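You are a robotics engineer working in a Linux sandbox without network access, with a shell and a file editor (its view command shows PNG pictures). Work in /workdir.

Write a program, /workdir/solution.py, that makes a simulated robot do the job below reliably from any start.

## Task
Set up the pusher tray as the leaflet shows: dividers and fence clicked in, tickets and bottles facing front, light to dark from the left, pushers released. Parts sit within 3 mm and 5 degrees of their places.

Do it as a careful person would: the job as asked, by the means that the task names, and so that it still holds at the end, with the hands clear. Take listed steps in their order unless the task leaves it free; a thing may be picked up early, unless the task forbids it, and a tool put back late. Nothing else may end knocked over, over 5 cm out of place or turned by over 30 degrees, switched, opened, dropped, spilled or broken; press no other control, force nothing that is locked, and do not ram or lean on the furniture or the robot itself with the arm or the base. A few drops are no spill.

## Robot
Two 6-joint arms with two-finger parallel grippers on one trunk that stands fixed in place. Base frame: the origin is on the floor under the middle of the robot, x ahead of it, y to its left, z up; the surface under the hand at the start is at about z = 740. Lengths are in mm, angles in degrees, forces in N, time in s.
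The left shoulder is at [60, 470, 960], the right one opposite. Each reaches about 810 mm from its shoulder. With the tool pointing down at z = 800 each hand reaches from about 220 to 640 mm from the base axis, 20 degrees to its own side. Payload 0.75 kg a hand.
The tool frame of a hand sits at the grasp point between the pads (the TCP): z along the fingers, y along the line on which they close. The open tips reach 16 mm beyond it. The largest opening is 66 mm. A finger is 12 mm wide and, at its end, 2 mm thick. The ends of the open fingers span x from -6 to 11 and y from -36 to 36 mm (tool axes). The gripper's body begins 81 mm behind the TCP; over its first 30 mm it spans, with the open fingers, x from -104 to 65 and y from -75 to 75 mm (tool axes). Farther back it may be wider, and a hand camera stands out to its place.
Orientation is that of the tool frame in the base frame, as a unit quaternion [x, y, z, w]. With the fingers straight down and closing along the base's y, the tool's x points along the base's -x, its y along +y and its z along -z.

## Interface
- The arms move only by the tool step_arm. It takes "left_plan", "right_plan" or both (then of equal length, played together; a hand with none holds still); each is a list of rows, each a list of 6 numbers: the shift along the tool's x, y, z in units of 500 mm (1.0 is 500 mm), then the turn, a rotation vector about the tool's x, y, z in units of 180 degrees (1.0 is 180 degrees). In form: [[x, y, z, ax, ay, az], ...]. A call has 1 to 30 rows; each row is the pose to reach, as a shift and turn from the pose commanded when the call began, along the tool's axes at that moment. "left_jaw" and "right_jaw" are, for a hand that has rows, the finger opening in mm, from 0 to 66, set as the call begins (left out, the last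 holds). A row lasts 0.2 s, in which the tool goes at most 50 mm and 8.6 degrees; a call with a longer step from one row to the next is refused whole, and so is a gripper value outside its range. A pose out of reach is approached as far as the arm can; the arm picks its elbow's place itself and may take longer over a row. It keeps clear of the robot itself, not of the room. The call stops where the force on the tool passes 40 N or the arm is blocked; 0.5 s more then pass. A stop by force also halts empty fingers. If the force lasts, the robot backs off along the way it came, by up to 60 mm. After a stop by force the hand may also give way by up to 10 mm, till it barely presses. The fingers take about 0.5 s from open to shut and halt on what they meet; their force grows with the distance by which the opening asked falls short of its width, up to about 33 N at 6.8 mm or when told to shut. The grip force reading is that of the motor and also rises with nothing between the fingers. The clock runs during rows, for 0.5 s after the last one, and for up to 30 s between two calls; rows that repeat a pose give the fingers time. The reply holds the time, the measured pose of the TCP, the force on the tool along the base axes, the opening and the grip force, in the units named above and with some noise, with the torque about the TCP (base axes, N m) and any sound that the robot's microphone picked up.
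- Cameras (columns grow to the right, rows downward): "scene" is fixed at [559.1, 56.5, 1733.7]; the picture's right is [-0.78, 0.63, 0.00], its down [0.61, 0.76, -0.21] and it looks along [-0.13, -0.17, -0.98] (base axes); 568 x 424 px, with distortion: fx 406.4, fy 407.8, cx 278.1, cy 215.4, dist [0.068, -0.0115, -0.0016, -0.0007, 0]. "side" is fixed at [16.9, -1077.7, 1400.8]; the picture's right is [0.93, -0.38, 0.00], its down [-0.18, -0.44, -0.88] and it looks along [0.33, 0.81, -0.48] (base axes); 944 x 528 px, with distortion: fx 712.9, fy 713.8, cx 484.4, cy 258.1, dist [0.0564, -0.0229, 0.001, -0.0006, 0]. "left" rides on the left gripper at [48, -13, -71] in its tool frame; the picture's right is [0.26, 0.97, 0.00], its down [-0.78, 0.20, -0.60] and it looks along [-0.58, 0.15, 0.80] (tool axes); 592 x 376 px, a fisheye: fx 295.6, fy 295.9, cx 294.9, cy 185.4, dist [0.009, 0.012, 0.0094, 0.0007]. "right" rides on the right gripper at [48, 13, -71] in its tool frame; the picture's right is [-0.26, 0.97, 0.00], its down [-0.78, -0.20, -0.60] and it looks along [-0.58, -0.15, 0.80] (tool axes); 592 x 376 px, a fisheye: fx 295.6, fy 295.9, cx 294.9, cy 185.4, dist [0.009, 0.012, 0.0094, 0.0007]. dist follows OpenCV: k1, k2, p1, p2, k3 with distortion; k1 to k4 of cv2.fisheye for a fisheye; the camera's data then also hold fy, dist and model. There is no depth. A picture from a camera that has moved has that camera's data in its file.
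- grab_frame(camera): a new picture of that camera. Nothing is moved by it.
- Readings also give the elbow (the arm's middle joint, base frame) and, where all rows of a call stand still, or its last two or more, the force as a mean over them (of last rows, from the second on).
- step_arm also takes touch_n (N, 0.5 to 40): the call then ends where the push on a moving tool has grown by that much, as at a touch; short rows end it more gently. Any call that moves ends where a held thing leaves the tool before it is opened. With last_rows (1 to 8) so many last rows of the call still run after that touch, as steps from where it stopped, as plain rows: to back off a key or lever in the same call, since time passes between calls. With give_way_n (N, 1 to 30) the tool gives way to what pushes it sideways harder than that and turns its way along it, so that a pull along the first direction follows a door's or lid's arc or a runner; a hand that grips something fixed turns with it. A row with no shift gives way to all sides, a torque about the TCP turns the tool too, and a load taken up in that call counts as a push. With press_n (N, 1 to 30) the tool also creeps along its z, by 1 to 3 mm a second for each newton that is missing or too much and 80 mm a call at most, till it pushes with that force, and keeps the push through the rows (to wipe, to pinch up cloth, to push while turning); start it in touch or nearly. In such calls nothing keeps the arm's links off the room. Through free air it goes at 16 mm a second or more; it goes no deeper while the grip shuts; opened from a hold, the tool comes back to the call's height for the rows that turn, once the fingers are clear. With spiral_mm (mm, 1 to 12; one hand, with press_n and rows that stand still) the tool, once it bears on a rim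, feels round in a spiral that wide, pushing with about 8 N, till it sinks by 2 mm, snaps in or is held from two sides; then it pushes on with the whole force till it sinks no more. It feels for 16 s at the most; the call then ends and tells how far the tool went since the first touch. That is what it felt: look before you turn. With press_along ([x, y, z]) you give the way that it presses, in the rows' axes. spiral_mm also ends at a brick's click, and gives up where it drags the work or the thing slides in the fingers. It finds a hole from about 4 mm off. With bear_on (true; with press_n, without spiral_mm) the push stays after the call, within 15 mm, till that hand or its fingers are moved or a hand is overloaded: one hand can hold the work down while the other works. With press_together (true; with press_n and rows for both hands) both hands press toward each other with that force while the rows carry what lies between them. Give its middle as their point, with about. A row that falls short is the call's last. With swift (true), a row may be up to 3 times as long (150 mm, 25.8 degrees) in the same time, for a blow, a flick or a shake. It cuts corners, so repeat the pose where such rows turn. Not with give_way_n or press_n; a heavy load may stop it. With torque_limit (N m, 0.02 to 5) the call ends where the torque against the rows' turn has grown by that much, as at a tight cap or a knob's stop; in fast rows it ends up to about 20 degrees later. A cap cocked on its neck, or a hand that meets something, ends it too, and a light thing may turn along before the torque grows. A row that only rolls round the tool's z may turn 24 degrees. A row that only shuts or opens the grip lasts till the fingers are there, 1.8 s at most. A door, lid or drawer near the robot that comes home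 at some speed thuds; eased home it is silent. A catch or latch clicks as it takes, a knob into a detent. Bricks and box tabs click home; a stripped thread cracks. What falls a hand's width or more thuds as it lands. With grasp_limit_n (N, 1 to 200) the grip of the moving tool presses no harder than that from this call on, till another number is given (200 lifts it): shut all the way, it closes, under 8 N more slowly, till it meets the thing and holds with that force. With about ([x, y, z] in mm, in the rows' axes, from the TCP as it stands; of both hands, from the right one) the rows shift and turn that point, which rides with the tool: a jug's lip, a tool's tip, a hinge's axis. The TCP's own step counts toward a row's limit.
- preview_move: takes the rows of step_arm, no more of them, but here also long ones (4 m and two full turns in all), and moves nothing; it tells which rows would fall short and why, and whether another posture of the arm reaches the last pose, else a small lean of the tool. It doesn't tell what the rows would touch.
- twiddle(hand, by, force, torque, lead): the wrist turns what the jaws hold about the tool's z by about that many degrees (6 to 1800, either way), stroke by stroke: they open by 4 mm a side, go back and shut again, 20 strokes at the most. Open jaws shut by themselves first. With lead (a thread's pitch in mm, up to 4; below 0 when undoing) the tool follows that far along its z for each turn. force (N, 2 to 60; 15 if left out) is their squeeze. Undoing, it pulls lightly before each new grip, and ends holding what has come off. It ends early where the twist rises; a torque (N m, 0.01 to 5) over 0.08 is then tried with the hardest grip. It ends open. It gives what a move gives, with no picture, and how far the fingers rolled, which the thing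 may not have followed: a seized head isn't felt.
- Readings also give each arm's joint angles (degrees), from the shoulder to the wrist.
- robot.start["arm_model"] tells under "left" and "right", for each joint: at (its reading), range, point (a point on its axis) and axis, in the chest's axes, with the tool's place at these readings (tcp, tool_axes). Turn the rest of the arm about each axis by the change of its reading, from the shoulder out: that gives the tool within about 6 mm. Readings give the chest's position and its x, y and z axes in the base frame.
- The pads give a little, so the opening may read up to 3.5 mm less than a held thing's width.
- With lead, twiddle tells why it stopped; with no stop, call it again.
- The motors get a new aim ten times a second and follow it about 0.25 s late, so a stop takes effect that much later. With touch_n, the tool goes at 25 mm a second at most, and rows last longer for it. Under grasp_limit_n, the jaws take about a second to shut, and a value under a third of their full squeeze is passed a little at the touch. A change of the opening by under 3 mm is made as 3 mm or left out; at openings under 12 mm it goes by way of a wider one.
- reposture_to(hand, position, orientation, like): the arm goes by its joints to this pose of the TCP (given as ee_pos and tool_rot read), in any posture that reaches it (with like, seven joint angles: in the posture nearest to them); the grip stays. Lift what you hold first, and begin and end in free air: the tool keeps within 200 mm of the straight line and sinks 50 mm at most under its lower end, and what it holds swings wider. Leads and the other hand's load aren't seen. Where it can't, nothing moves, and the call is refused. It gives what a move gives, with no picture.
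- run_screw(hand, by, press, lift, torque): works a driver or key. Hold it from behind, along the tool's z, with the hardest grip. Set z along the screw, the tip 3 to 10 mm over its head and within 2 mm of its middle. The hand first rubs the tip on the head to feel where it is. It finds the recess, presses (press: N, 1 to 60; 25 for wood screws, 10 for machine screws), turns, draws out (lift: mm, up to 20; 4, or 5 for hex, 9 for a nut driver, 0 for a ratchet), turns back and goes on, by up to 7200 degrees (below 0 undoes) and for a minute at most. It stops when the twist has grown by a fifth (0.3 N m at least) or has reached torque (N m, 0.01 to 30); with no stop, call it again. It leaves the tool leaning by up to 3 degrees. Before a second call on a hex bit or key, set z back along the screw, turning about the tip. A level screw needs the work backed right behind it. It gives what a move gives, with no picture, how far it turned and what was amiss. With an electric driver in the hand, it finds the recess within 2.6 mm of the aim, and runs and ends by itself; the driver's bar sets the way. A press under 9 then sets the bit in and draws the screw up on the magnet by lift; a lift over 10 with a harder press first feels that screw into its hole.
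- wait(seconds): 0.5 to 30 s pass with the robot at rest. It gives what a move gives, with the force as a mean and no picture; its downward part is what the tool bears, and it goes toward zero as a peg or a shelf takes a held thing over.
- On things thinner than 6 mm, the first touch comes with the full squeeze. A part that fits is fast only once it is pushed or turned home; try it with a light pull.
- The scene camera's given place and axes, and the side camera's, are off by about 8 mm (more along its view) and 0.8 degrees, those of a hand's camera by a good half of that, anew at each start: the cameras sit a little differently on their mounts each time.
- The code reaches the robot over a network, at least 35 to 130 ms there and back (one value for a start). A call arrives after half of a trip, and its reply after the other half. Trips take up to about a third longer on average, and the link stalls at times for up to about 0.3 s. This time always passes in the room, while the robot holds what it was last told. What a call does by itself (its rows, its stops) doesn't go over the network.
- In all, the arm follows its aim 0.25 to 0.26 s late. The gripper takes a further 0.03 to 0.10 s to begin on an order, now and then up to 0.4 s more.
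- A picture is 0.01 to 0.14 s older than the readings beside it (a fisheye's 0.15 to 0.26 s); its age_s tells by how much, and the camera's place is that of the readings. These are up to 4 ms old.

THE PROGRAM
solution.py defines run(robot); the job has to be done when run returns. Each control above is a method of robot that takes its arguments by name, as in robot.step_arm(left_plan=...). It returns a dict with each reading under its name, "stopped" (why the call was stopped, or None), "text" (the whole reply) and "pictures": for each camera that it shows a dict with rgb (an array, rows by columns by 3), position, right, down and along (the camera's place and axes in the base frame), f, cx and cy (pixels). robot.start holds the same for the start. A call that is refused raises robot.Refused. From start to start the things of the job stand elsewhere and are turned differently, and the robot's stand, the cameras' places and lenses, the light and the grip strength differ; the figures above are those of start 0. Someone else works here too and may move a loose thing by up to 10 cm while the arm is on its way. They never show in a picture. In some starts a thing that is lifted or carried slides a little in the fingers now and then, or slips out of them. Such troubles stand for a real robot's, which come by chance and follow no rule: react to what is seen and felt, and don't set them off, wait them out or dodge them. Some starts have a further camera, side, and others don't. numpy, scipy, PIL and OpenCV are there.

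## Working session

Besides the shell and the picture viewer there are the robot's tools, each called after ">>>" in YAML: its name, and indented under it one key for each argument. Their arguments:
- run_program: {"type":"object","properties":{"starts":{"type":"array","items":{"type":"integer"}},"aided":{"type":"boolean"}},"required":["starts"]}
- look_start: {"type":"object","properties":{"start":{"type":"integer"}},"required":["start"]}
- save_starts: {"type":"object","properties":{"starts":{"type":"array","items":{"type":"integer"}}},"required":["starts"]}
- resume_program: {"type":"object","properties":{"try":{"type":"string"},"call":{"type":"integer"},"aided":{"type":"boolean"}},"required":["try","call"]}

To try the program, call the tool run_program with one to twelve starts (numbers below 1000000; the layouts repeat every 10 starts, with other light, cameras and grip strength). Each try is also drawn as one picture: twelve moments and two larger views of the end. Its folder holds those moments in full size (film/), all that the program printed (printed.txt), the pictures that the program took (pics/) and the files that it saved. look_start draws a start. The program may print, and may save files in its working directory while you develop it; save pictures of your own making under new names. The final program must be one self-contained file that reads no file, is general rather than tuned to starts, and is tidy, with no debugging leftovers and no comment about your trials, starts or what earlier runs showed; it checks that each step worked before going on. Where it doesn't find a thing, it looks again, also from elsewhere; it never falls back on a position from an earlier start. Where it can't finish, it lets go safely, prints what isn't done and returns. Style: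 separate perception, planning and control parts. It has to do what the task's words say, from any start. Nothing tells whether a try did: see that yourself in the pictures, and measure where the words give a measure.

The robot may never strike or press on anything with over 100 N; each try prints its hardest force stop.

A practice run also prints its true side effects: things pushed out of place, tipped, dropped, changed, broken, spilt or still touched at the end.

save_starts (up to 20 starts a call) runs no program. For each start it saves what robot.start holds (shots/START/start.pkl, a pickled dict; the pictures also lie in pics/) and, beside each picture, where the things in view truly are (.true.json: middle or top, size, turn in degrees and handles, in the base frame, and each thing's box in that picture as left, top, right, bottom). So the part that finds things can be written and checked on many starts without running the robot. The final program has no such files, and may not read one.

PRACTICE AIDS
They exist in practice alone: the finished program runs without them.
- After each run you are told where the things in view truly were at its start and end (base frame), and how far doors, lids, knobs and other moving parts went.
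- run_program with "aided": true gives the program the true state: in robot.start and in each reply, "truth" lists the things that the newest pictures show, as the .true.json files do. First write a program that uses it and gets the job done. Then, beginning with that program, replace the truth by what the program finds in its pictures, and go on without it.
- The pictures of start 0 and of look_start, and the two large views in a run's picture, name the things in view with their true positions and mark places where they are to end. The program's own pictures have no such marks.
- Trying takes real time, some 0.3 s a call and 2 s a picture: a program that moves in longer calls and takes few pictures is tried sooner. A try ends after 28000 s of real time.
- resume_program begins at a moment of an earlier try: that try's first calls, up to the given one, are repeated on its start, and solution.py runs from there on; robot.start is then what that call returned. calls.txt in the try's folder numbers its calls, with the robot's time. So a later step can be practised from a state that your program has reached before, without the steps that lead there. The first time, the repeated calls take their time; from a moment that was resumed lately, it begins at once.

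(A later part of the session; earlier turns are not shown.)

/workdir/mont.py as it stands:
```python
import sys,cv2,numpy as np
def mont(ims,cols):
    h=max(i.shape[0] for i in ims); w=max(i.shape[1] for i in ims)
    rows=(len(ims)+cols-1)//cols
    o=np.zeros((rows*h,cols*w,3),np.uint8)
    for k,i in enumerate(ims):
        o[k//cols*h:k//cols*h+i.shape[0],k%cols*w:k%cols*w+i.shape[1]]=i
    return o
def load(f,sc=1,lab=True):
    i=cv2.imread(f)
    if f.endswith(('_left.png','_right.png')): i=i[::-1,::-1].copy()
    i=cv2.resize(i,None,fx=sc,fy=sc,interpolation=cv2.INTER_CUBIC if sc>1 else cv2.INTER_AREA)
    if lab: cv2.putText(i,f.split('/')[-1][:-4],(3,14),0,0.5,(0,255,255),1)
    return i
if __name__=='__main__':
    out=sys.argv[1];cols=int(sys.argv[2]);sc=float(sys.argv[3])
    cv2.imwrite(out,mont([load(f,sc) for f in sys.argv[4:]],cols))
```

View /workdir/v/a.png

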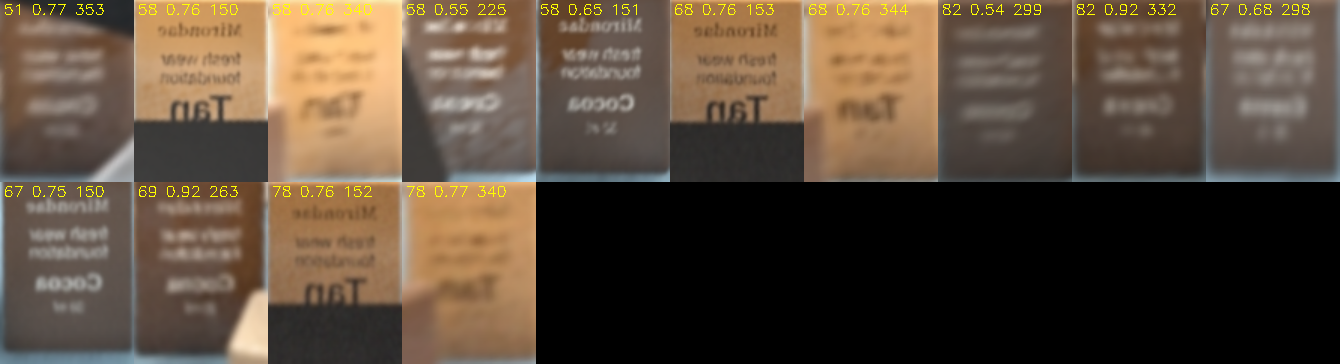

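```bash
cd /workdir && wc -l src/*.py && cat src/f_scene.py
```

```text
   109 src/a_geometry.py
    82 src/b_kin.py
   329 src/c_view.py
    46 src/d_fingers.py
   225 src/e_things.py
   334 src/f_scene.py
   480 src/g_plan.py
   183 src/h_hand.py
   467 src/i_job.py
  2255 total


# ======================================================================================
# Perception: what is known of the table
# ======================================================================================

SHADES = ("ivory", "tan", "cocoa")
COUNTS = {FENCE: 1, BOTTLE: 9, DIVIDER: 4, RACK: 1}
# For a search: the height of a kind over the table, the step between its yaws, and the least support.
SEARCHES = {FENCE: (0.0, 3, 0.3), BOTTLE: (0.0, 12, 0.26), DIVIDER: (0.0, 3, 0.22), RACK: (RACK_FLOOR, 3, 0.24),
            TICKET: (RACK_FLOOR, 10, 0.26)}
# Points of plain colour, each with the normal of its face.
COLOUR_SPOTS = {
    BOTTLE: np.array([[(x, y, BOTTLE_SHOULDER), UP] for x in (-6, 0, 6) for y in (-17, 17)] +
                     [[(side * x, side * y, z), (side * (x > 6), side * (x < 6), 0)] for side in (1, -1)
                      for x, y in ((12.3, 18), (12.3, -18), (-4, 22.1), (4, 22.1)) for z in (10, 23, 36, 50)], float),
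    TICKET: np.array([[(x, y, z), (0, y / 1.7, 1)] for x in (-12, -4, 4, 12)
                      for y, z in ((0, 41), (-1.7, 35), (1.7, 35))], float)}
TABLE_SOLID = (shift(z=TABLE), np.array([-2000.0, -2000.0, -100.0]), np.array([2000.0, 2000.0, 0.0]))
DECK_SOLID = (np.eye(4), np.array([-400.0, -700.0, 700.0]), np.array([175.0, 700.0, 845.0]))    # the arms stand on it
GONE = 0.22     # with a smaller share of its edges found, a thing is not there


class Label:
    """A white label, which a ticket has on its front and a bottle on its back.

    `spots` holds points on the label and plain points beside it, `normal` is that of their face,
    and `test` tells from the colours of both whether they show a label.
    """

    def __init__(self, spots, normal, test):
        self.spots, self.normal, self.test = np.array(spots, float), np.array(normal, float), test

    def squareness(self, place, eye):
        return unit(carry(inverse(place), eye) - self.spots.mean(axis=(0, 1))) @ self.normal


def warmth(colours):
    red, _, blue = colours.T
    return (red - blue) / (red + blue + 10)


LABELS = {
    TICKET: Label([[(x, -1.7, z) for x in np.linspace(-14, 14, 7) for z in heights]
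                   for heights in ((18, 20, 22.5, 25), (31.5, 33, 35, 37))], (0, -1, 0),
                  lambda label, plain: warmth(plain).mean() - warmth(label).mean() > 0.07),
    BOTTLE: Label([[(12.3, y, z) for y in widths for z in np.linspace(11, 21, 7)]
                   for widths in ((-9, -3, 3, 9), (-19, -17.5, 17.5, 19))], (1, 0, 0),
                  lambda label, plain: np.abs(label - plain.mean(axis=0)).mean() > 0.12 * (plain.mean() + 10))}


def upright(place, height):
    return flat_pose(place[0, 3], place[1, 3], height, yaw_of(place))


def near_views(views, point):
    return [view for view in views if norm(view.pose[:3, 3] - point) < 340]


def rim_redness(views, place):
    """How red the pictures are along the top of a rail, were it the fence."""
    rim = carry(place, [(x, 0, FENCE.high[2] - 2) for x in range(-70, 71, 10)])
    values = [sample(cv2.dilate(view.images["red"], np.ones((5, 5))), view.pixels(rim))[view.shows(view.pixels(rim))]
              for view in views]
    return np.median(np.concatenate(values + [[0]]))


def tilt_of(place):
    return np.degrees(np.arccos(np.clip(place[2, 2], -1, 1)))


def evidence(fit):
    """How strongly the pictures speak for a fitted pose."""
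    return (fit.found - 0.45 * (fit.looked_for + 40)) / np.sqrt(fit.looked_for + 40)


class Thing:
    """A part to be put in.

    `slot` is set once it is in its place. A `lost` one is only known to have been at its pose. It is
    `faced` once its front is known, and `mixed` while it may have been taken for another of its kind.
    """

    def __init__(self, shape, place):
        self.shape, self.pose = shape, place
        self.shade = self.colour = self.slot = None
        self.lost, self.faced, self.mixed = False, shape not in LABELS, False
        self.searches = 0       # how often it has been looked for since it was lost
        self.tried = []         # the hands and grasps that have not brought it to its place

    def __str__(self):
        return self.shape.name if self.shade is None else self.shade + " " + self.shape.name

    middle = property(lambda self: carry(self.pose, self.shape.middle))
    stands = property(lambda self: tilt_of(self.pose) < 45)

    def lose(self):
        self.lost, self.slot, self.searches = True, None, 0
        self.faced, self.mixed = self.shape not in LABELS, self.shape in LABELS


class Scene:
    """The tray and the parts, as last seen.

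    `fixtures` are the boxes of the easel and the tickets' rack, and `holder` those of a hand that holds
    a part out to the other. `spots` are places where parts have stood, and `ledges` are the frames and
    half sizes of raised areas on which a part can come to lie.
    """

    def __init__(self, tray):
        self.tray, self.things, self.fixtures, self.holder, self.spots, self.ledges = tray, [], [], [], [], []
        self.parked, self.tray_shape = list(LANES), TRAY

    def known(self, without=None):
        return [thing for thing in self.things if not thing.lost and thing is not without]

    def loose(self, shape=None):
        return [thing for thing in self.known() if thing.slot is None and shape in (None, thing.shape)]

    def lost(self):
        return [thing for thing in self.things if thing.lost]

    def solids(self, without=None):
        """All boxes that a hand or its load must not meet, but for those of a thing or of a lane's pusher."""
        tray = tray_shape([lane for lane in self.parked if lane != without]) if without in LANES else self.tray_shape
        return [TABLE_SOLID, DECK_SOLID] + tray.solids(self.tray) + self.fixtures + self.holder + [
            box for thing in self.known(without) for box in thing.shape.solids(thing.pose)]

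    def screens(self, without):
        """All boxes that can hide a thing. The tray's base doesn't hide the feet of rails in its grooves."""
        tray = self.tray_shape.screens(self.tray)[:None if without.shape in LABELS else -1]
        return tray + self.fixtures + self.holder + [
            box for thing in self.known(without) for box in thing.shape.screens(thing.pose)]

    def in_tray(self, thing):
        return (np.abs(carry(inverse(self.tray), thing.middle)[:2]) < TRAY_HALF).all()

    def note_release(self, lane):
        """A lane's pusher is free, and has packed its bottles against the fence."""
        self.parked.remove(lane)
        self.tray_shape = tray_shape(self.parked)
        places = [(thing, inverse(self.tray) @ thing.pose) for thing in self.known() if thing.shape is BOTTLE]
        row = sorted((each for each in places if abs(each[1][1, 3] - lane) < 20), key=lambda each: each[1][0, 3])
        for (thing, _), x in zip(row, PACKED):
            thing.pose = self.tray @ shift(x, lane, TRAY_TOP)

    # ---------------------------------------------------------------- measuring

    def measure(self, views, thing, spread, reach=8, guess=None, whole=False):
        """Fit a thing's pose; the spread of a lying thing is taken along and about the room's axes."""
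        guess = thing.pose if guess is None else guess
        about = None if tilt_of(guess) < 30 else pose(carry(guess, thing.shape.middle))
        shape = thing.shape.whole if whole or tilt_of(guess) > 10 else thing.shape
        return locate(views, shape, guess, spread, self.screens(thing), reach, about)

    def measure_tray(self, views, without=None, guess=None, spread=(1.8, 1.8, 1.2, 0.4, 0.4, 0.5)):
        boxes = [box for thing in self.known(without) for box in thing.shape.screens(thing.pose)]
        return locate(views, self.tray_shape, self.tray if guess is None else guess, spread, boxes)

    def is_gone(self, views, thing):
        """Whether pictures from near by show the place of a thing well, and not the thing."""
        views = near_views(views, thing.middle)
        fit = self.measure(views, thing, (3, 3, 1.5, 0.5, 0.5, 3), 5)
        if fit.looked_for < (22 if thing.shape is TICKET else 55) or fit.share > GONE:
            return False
        return thing.shape is not BOTTLE or self.warm_share(views, thing, thing.pose) < 0.4

    def pusher_share(self, views, lane):
        """How well the pictures show a lane's pusher drawn back."""
        boxes = [box for thing in self.known() for box in thing.shape.screens(thing.pose)]
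        place = self.measure_tray(views).pose @ shift(PUSHER_PARKED, lane, TRAY_TOP)
        return locate(views, PUSHER, place, (1.5, 0.7, 0.7, 0.2, 0.2, 0.2), boxes, 3).share

    def colours(self, view, thing, place, spots):
        """The colours at those spots of a thing that a picture shows."""
        pixels = view.pixels(spots, place)
        hidden = hidden_by(self.screens(thing) + thing.shape.screens(place), view.pose[:3, 3], carry(place, spots))
        return sample(view.smooth, pixels)[view.shows(pixels) & ~hidden]

    def plain_colours(self, view, thing, place):
        """The colours that a picture shows of a thing's plain faces that are lit from above."""
        spots, normals = COLOUR_SPOTS[thing.shape].transpose(1, 0, 2)
        return self.colours(view, thing, place, spots[normals @ place[2, :3] > 0.6])

    def warm_share(self, views, thing, place):
        """The share of a thing's plain faces that have the warm colour of one of the shades."""
        warm = [warmth(colour) > 0.04 for view in views for colour in self.plain_colours(view, thing, place)
                if colour.min() < 235]
        return np.mean(warm) if warm else 0.5

    def has_colours(self, views, thing, place):
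        """Whether the colours at a place are those of a thing's kind."""
        if thing.shape in (DIVIDER, FENCE):
            return (rim_redness(views, place) > 40) == (thing.shape is FENCE)
        return thing.shape is not BOTTLE or self.warm_share(views, thing, place) > 0.7

    def label_vote(self, view, thing, place):
        """More than zero if a picture shows a label where a pose has it, and less if it shows none there."""
        label = LABELS[thing.shape]
        squareness = label.squareness(place, view.pose[:3, 3])
        colours = [self.colours(view, thing, place, spots) for spots in label.spots]
        if squareness < 0.35 or min(map(len, colours)) < 18:
            return 0.0
        return squareness ** 2 * (1 if label.test(*colours) else -1)

    def read(self, views, thing):
        """The red of a thing's plain colour with its blue as a share of that, and whether it is known the
        right way round; None for what the pictures don't tell."""
        values, vote = [], 0.0
        for view in views:
            fit = self.measure([view], thing, (2, 2, 1, 0.3, 0.3, 1), 3)
            if fit.share > 0.3:
                values += list(self.plain_colours(view, thing, fit.pose))
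                vote += self.label_vote(view, thing, fit.pose) - self.label_vote(view, thing, fit.pose @ spin(z=180))
        colour = np.median([(red, blue / (red + 1)) for red, _, blue in values], axis=0) if values else None
        return colour, bool(vote > 0) if vote else None

    # ---------------------------------------------------------------- taking stock

    def search(self, views, shape, centre, half, most):
        """Poses at which things of a kind stand that are not known yet, with their support."""
        height, step, least = SEARCHES[shape]
        places = likely_places(views, shape, shift(*centre, TABLE + height), half, np.arange(-180, 0, step),
                               most + 3, taken=self.solids()[1:])
        places = [(upright(locate(views, shape, place, (5, 5, 1, 0.5, 0.5, 4), reach=5).pose, TABLE + height), support)
                  for place, support in places if support > least]
        return [each for each in places if self.has_colours(views, Thing(shape, each[0]), each[0])]

    def take_stock(self, sweeps):
        """Find all parts in sets of pictures, each with the middle and half size of what it shows; tells what lacks."""
        views = [view for each, _, _ in sweeps for view in each]
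        board, support = likely_places(views, BOARD, shift(620, -50, TABLE), (150, 220), np.arange(-16, 17, 2), 1,
                                       5.0, 3.0, rest=BOARD_LEAN)[0]
        self.things, self.fixtures, lacking = [], BOARD.solids(board) if support > 0.25 else [], []
        for shape, count in COUNTS.items():
            found = [each for views, centre, half in sweeps for each in self.search(views, shape, centre, half, count)]
            kept = []
            for place, _ in sorted(found, key=lambda each: -each[1]):
                if len(kept) < count and all(norm((place - other)[:2, 3]) > 20 for other in kept):
                    kept.append(place)
            lacking += [shape.name] * (count - len(kept))
            if shape is RACK:
                self.fixtures += [(place, *RACK_BOX) for place in kept]
                self.ledges = [(place @ shift(z=RACK_BOX[1][2]), RACK_BOX[1][:2] + 10) for place in kept]
                shape, kept = TICKET, [place @ shift(x) for place in kept for x in RACK_PLACES]
            self.things += [Thing(shape, place @ spin(z=180 * (shape is BOTTLE and place[0, 0] < 0))) for place in kept]
        for thing in self.things:
            spread = (3, 3, 1, 0.5, 0.5, 8 if thing.shape is BOTTLE else 1.5)
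            thing.pose = upright(self.measure(views, thing, spread, 5).pose, thing.pose[2, 3])
        self.spots = [thing.pose[:2, 3] for thing in self.things]
        return lacking

    def sort_shades(self, views):
        """Name the shades: the palest third is ivory, and the brighter half of the rest is tan."""
        for shape in LABELS:
            things = self.loose(shape)
            for thing in things:
                thing.colour, as_known = self.read(views, thing)
                thing.faced = bool(as_known)
            if any(thing.colour is None for thing in things):
                return False
            third = len(things) // 3
            things.sort(key=lambda thing: -thing.colour[0] * thing.colour[1] ** 2)
            things[third:] = sorted(things[third:], key=lambda thing: -thing.colour[0])
            for rank, thing in enumerate(things):
                thing.shade = SHADES[rank // third]
        return True

    def identify(self, views, thing):
        """Make sure of a thing's front, and of which of the mixed things it is."""
        colour, as_known = self.read(views, thing)
        if as_known is False:
            thing.pose = thing.pose @ spin(z=180)
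        if thing.mixed and colour is not None:
            twin = min((other for other in self.things if other.mixed and other.shape is thing.shape),
                       key=lambda other: norm(np.log(other.colour / colour) * (1, 2)))
            thing.shade, thing.colour, twin.shade, twin.colour = twin.shade, twin.colour, thing.shade, thing.colour
        thing.faced, thing.mixed = True, False

    # ---------------------------------------------------------------- after a mishap

    def move_tray(self, place):
        for thing in filter(self.in_tray, self.known()):
            thing.pose = place @ inverse(self.tray) @ thing.pose
        self.tray = place

    def review_tray(self, views):
        """Follow the tray, with what is in it, if it has been moved."""
        views = near_views(views, self.tray[:3, 3])
        fit = self.measure_tray(views)
        if fit.looked_for > 250 and fit.share < 0.45:
            guess = likely_places(views, self.tray_shape, self.tray, (130, 130), np.arange(-45, 46, 3), 1, 4.0, 3.0)
            other = locate(views, self.tray_shape, guess[0][0], (6, 6, 1, 0.3, 0.3, 3), reach=12)
            fit = other if other.share > fit.share + 0.1 else fit
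        if fit.share > 0.4 and np.abs(as_six(inverse(self.tray) @ upright(fit.pose, TABLE))).max() > 3.5:
            self.move_tray(upright(fit.pose, TABLE))

    def review(self, views):
        """Note as lost what the pictures should show and don't. Rails that have clicked in are fast."""
        self.review_tray(views)
        for thing in self.known():
            if (thing.slot is None or thing.shape in LABELS) and self.is_gone(views, thing):
                thing.lose()

    def find_again(self, views, thing, centre, half):
        """Look for a lost thing, standing or lying, on the table, the rack and the tray."""
        shape, step = thing.shape, SEARCHES[thing.shape][1]
        raised = self.ledges + [(self.tray @ shift(z=floor), TRAY_HALF) for floor in (TRAY_TOP, 50.0)]
        areas = [(shift(*centre, TABLE), half)] + [area for area in raised
                                                   if norm(area[0][:2, 3] - centre) < 140 + norm(half)]
        views = [view.without([(self.tray_shape, self.tray)]) for view in views]
        fits = []
        for (frame, size), rest in itertools.product(areas, shape.rests):
            standing = rest is shape.rests[0] and shape is not TICKET
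            for place, support in likely_places(views, shape if standing else shape.whole, frame, size,
                                                np.arange(-180, 0 if standing else 180, step), 2, 4.0, 2.2,
                                                self.solids()[1:] if shape is not TICKET else (), rest):
                if support > 0.1:
                    fits.append(self.measure(views, thing, (5, 5, 4, 8, 8, 6), 12, place, not standing))
        enough = max(1.5 - 0.3 * thing.searches, 0.0)
        thing.searches += 1
        fits = [fit for fit in fits if evidence(fit) > enough and self.has_colours(views, thing, fit.pose)
                and all(norm(carry(fit.pose, shape.middle) - other.middle) > 12 for other in self.known())]
        if fits:
            thing.pose, thing.lost = self.likeliest_twin(views, thing, max(fits, key=evidence).pose), False

    def likeliest_twin(self, views, thing, place):
        """Of the poses that look like the given one, that in which a thing has least turned its length."""
        places = [place @ twin for twin in thing.shape.twins]
        if thing.shape is TICKET:
            votes = [np.sign(sum(self.label_vote(view, thing, each) for view in views)) for each in places]
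            places = [each for each, vote in zip(places, votes) if vote == max(votes)]
        place = max(places, key=lambda each: each[:3, 0] @ thing.pose[:3, 0] + 2 * each[2, 2])
        return upright(place, place[2, 3]) if tilt_of(place) < 5 else place
```

```bash
cd /workdir && cat dev/n13.py dev/n14.py; cat dev/u.py
```

```text
exec(open('/workdir/dev/u.py').read())
D=[];G=np.stack(np.meshgrid([12.3],np.arange(-22,22.1,.5),np.arange(60,-.1,-.5),indexing='ij'),-1)[0].transpose(1,0,2)
for r in sorted(sum((glob.glob(f'runs/{p}_*') for p in sys.argv[2:]),[])):
    load(os.path.basename(r));W=W0();L=LABELS[BOTTLE]
    for n,name,k,d in LOG:
        if name!='grab_frame' or 'truth' not in d or 'tool' not in d or not {'scan','identify','overview','step_back'}&set(d['stack']) or 'calibrate' in d['stack']: continue
        B=[(t['name'].split()[1],W@tpose(t)) for t in d['truth'] if 'bottle' in t['name'] and t['foot_top_z'][1]-t['foot_top_z'][0]>85];v=None;eye=(d['tool']@d['mount'])[:3,3]
        for sh,T in B:
            for back,Q in ((1,T),(0,T@spin(z=180))):
                sq=L.squareness(Q,eye)
                if sq<.35 or norm(eye-T[:3,3])>420: continue
                if v is None: v=view(n)
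                boxes=[b for _,O in B if O is not T for b in BOTTLE.screens(O)]+TRAY.screens(W@tpose([t for t in START['truth'] if 'tray' in t['name']][0]))
                pts=G[4:-4:8,4:-4:8].reshape(-1,3);vis=v.shows(v.pixels(pts,Q))&~hidden_by(boxes,eye,carry(Q,pts))
                if vis.mean()<.6: continue
                f=locate([v],BOTTLE,Q,(2,2,1,.3,.3,1),boxes,3)
                if f.share<.3: continue
                Q=f.pose;g=G.reshape(-1,3);ok=(v.shows(v.pixels(g,Q))&~hidden_by(boxes,eye,carry(Q,g))).reshape(G.shape[:2])
                D.append(dict(run=r[5:],n=n,shade=sh,back=back,sq=sq,dist=norm(eye-carry(Q,(12,0,30))),im=sample(v.smooth,v.pixels(G,Q)).astype(np.uint8),ok=ok,by=[s for s in d['stack'] if s in('scan','identify','overview','step_back')][0],intray=Q[2,3]>750))
pickle.dump(D,open(sys.argv[1],'wb'));print(len(D),sum(d['back'] for d in D))
exec(open('/workdir/dev/u.py').read())
D=sum((pickle.load(open(f'v/faces_{x}.pkl','rb')) for x in 'ab'),[])
def band(d,ys,zs):
    i=np.array([[round((60-z)*2),round((y+22)*2)] for y in ys for z in zs]);ok=d['ok'][i[:,0],i[:,1]];return d['im'][i[:,0],i[:,1]][ok].astype(float) if ok.sum()>=18 else None
ys=np.linspace(-7.5,7.5,7);R=[]
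for d in D:
    L,M,U=(band(d,ys,z) for z in ((14,15.5,17,18.5),(24.5,26,27.5,29),(33,36,39,42)))
    if L is None or M is None or U is None or (d['intray'] and d['by']!='identify'): continue
    l,m,u=(x.mean(0) for x in (L,M,U));g=lambda c:c.mean();b=lambda c:c[2]
    R.append((d['back'],d['shade'],d['by'],(g(m)-g(l))/(g(m)+10),(b(m)-b(u))/(b(m)+10),(b(m)-b(l))/(b(m)+10),(g(u)-g(l))/(g(m)+10),d['dist'],d['run'],d['n']))
for back in (0,1):
  for sh in SHADES:
    r=np.array([x[3:7] for x in R if x[0]==back and x[1]==sh])
    if len(r): print(back,sh,len(r),'\n',np.percentile(r,[0,2,50,98,100],axis=0).T.round(2).tolist())
for x in R:
    if x[0]:print(x[1],np.round(x[3:8],2))
print('---')
for back in (0,1):
    s=np.array([x[3]+x[4] for x in R if x[0]==back]);print(np.sort(s)[[0,1,2,3,-8,-7,-6,-5,-4,-3,-2,-1]])
print([(x[1],x[2],x[8],x[9],round(x[3],2),round(x[4],2)) for x in R if not x[0] and x[3]+x[4]>.15])
K=[(x[8],x[9],x[1]) for x in R if not x[0] and x[3]+x[4]>.15]
cv2.imwrite('v/a.png',mont([lab(cv2.resize(d['im'][:,::-1,::-1].copy(),None,fx=1.5,fy=1.5),'%s %.2f %d'%(d['run'][-2:],d['sq'],d['dist'])) for d in D if (d['run'],d['n'],d['shade']) in K],10))
import sys,json,glob,os,pickle,time
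sys.path.insert(0,'/workdir');os.chdir('/workdir')
for _f in sorted(glob.glob('/workdir/src/*.py')): exec(compile(open(_f).read(),_f,'exec'))
from mont import mont
np.set_printoptions(precision=2,suppress=True,linewidth=200)
def show(c,sc=1.5,gam=1.0):
    im=(255*(c.rgb[...,::-1]/255.)**gam).astype(np.uint8)
    im=cv2.resize(im,None,fx=sc,fy=sc,interpolation=cv2.INTER_CUBIC)
    return im
def dots(im,uv,col=(0,0,255),sc=1.5,r=1):
    for p in (np.asarray(uv).reshape(-1,2)+.5)*sc-.5:
        if np.abs(p).max()<1e4: cv2.circle(im,tuple(np.round(p*16).astype(int)),int(r*16),col,-1,cv2.LINE_AA,4)
def maskline(im,view,sc=1.5):
    for c in cv2.findContours(view.blocked,cv2.RETR_LIST,cv2.CHAIN_APPROX_NONE)[0]: dots(im,c[::4,0],(0,255,255),sc,.7)
def flip(im): return im[::-1,::-1].copy()
def chest(st): return pose(st['chest position'])
def reading(o,h): return pose(o[h+'_ee_pos'],Rotation.from_quat(o[h+'_tool_rot']).as_matrix())
def load(run):
    global START,LOG,NOTES,RUN
    RUN=glob.glob(f'runs/{run}*')[0] if not os.path.isdir(f'runs/{run}') else f'runs/{run}'
    START,LOG,NOTES=pickle.load(open(RUN+'/log.pkl','rb'))
    global FILES
    fs=sorted(glob.glob(RUN+'/pics/*.png'),key=lambda f:int(os.path.basename(f).split('_')[0]));ns=[n for n,_ in pics()];FILES=dict(zip(ns[::-1],fs[::-1]))
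    return LOG
def pics(): return [(n,k['camera']) for n,name,k,d in LOG if name=='grab_frame']
def view(n):
    _,_,k,d=[x for x in LOG if x[0]==n][0]
    v=View(dict(d['pic'],rgb=cv2.imread(FILES[n])[...,::-1]));v.d=d;v.n=n;v.side=k['camera']
    if 'tool' in d: v.tool=d['tool'];v.mount=d['mount'];v.pose=d['tool']@d['mount'];v.blocked=finger_mask(v,d['mount'],d['opening'])
    return v
def lab(im,t): cv2.putText(im,str(t),(3,14),0,0.5,(0,255,255),1);return im
def sheet(ns,cols=3,sc=1,out='v/a.png',gam=1.0):
    cv2.imwrite(out,mont([lab(flip(show(view(n),sc,gam)) if view(n).side in('left','right') else show(view(n),sc,gam),n) for n in ns],cols))
def moves(a,b,h='left'):
    K=Linkage(START['arm_model'][h],chest(START))
    for n,name,k,d in LOG:
        if a<=n<=b and name=='step_arm' and h+'_plan' in k:
            print(n,len(k[h+'_plan']),np.array(k[h+'_plan'][-1])*ROW_UNITS,'pos',d[h+'_ee_pos'],'q',np.array(d[h+'_joint angles'])[K.moving],'F',d.get(h+'_mean force',d[h+'_wrist_force']),d[h+'_gripper_width'],d['stopped'] or '',{a:b for a,b in d.items() if not a.startswith(('left_','right_','chest','time','stopped','left joints','right joints'))} or '')
def lags(h='left',T=None):
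    K=Linkage(START['arm_model'][h],chest(START));q=K.home.copy();T=K.home_tool if T is None else T;out=[]
    for n,name,k,d in LOG:
        if name=='reposture_to' and k['hand']==h: T=pose(k['position'],Rotation.from_quat(k['orientation']).as_matrix())
        elif name=='step_arm' and h+'_plan' in k: T=T@nudge(np.array(k[h+'_plan'][-1])*ROW_UNITS)
        else: continue
        qm=np.array(d[h+'_joint angles'])[K.moving]
        if d['stopped']: T=reading(d,h)
        qc=K.solve(T,qm);out.append((n,qc,qm,d))
    return out
def crop(v,cx,cy,w,h,sc,gam=1.0,pts=None):
    im=show(v,sc,gam)
    if pts is not None: dots(im,pts,sc=sc,r=1)
    im=flip(im);return im[max(0,int((cy-h/2)*sc)):int((cy+h/2)*sc),max(0,int((cx-w/2)*sc)):int((cx+w/2)*sc)]
def state(tag):
    n,_,k=[x for x in NOTES if x[1]=='check '+tag][-1];hs,st=pickle.loads(k['state']);H={}
    for d in hs:
        h=Hand.__new__(Hand);h.__dict__.update(d)
        for k in('links','read_links'):
            l=Linkage.__new__(Linkage);l.__dict__.update(d[k]);setattr(h,k,l)
        H[h.side]=h
    return H,st
def tagged(tag,side=None): return [v for v in (view(n) for n,t,_ in NOTES if t==tag) if side in(None,v.side)]
def truths(W): return [(t['name'],W@flat_pose(t['centre'][0],t['centre'][1],t['foot_top_z'][0],t['yaw']+90)) for t in START['truth']]
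def overlay(v,shape,T,sc=3,boxes=(),w=200,h=200):
    im=show(v,sc);ps=[]
    for e,c in zip(shape.layers,((0,0,255),(0,255,0),(255,0,255))):
        p=edge_pixels(v,e,inverse(v.pose)@T,[(inverse(T)@f,a,b) for f,a,b in boxes])[1];dots(im,p,c,sc,1);ps.append(p)
    p=np.concatenate(ps);c=(p.min(0)+p.max(0))/2 if len(p) else v.size/2
    x=int(np.clip(c[0]-w/2,0,v.size[0]-w)*sc);y=int(np.clip(c[1]-h/2,0,v.size[1]-h)*sc)
    im=im[y:y+int(h*sc),x:x+int(w*sc)];return flip(im) if v.fisheye else im
def close_views(tag,key,starts=range(20,30),run='009'):
    out=[]
    for s in starts:
        load(f'{run}_start{s}');H,(tray,W)=state('cal');TT=[T for n,T in truths(W) if key in n]
        for v in tagged(tag):
            T=min(TT,key=lambda T:norm((inverse(T)@v.tool)[:2,3]-((-10,0) if 'side' in tag else (-40,0))));v.s=s;v.all=truths(W);out.append((v,T))
    return out
_j=open('/workdir/dev/job.py').read();exec(_j[_j.index('import pickle'):_j.index('_run=run')])
def job(tag):
    return fix(_job(tag))
def fix(j):
    if j.scene and not hasattr(j.scene,"holder"): j.scene.holder=[];j.scene.ledges=[(f[0]@shift(z=12),RACK_BOX[1][:2]+10) for f in j.scene.fixtures[1:]]
    return j
def _job(tag):
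    return thaw([x for x in NOTES if x[1]=='check '+tag][-1][2]['state'])
def tpose(t):
    T=flat_pose(t['centre'][0],t['centre'][1],t['foot_top_z'][0],t['yaw']+90)
    return T@spin(z=-90) if 'ticket' in t['name'] else T
def truth_at(n):
    for m,name,k,d in LOG[::-1]:
        if m<=n and 'truth' in d: return d['truth']
    return START.get('truth',[])
def W0():
    S=[thaw(x[2]['state']).scene for x in NOTES if x[1].startswith('check')][0]
    return S.tray@inverse(tpose([t for t in START['truth'] if 'tray' in t['name']][0])) if 'truth' in START else np.eye(4)
def story(a=0,b=9999,mv=False):
    W=W0();ev=[(n,1,t,k) for n,t,k in NOTES]+[(n,0,name,(k,d)) for n,name,k,d in LOG];ev.sort(key=lambda e:e[:2])
    f1=lambda x:' '.join('%.1f'%v for v in x)
    for n,_,t,k in ev:
        if not a<=n<=b: continue
        if t=='fit' and (k['by'][1] in ('colour','take_stock','read','is_gone') or k['by'][0]=='search'): continue
        if t=='fit':
            c=[W@tpose(x) for x in truth_at(n) if k['shape'] in x['name']];e=''
            if c:
                T=min(c,key=lambda T:norm((T-k['pose'])[:3,3]));e=as_six(inverse(T)@k['pose']) if (inverse(T)@k['pose'])[0,0]>0 else as_six(inverse(T@spin(z=180))@k['pose']);e=f1(e) if norm(e[:3])<25 else ''
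            print(n,'  ',k['shape'],k['by'][0] if k['by'][0]!='measure' else k['by'][1],'%.2f/%d'%(k['share'],k['n']),'| d',f1(as_six(inverse(k['guess'])@k['pose'])),'| err',e)
        elif t=='pick': print(n,'PICK',k['side'],k['thing'],'->',k['slot'],'p%.0f h%.0f'%(pitch_of(k['grasp']),heading_of(k['grasp'])),f1(k['pose'][:3,3]))
        elif t=='print': print(n,'PRINT',k['text'])
        elif t=='step_arm':
            k,d=k;s='left' if 'left_plan' in k else 'right'
            if d['stopped'] or 'heard' in d or mv:
                print(n,d['stack'][1:3],f1(d['tool'][:3,3]) if 'tool' in d else '','miss '+f1(np.r_[(d['tool']-d['goal'])[:3,3]]) if 'goal' in d and 'tool' in d else '','F',f1(d.get(s+'_mean force',d[s+'_wrist_force'])),'w',d[s+'_gripper_width'],d.get('heard',''),(d['stopped'] or '')[:120])
```

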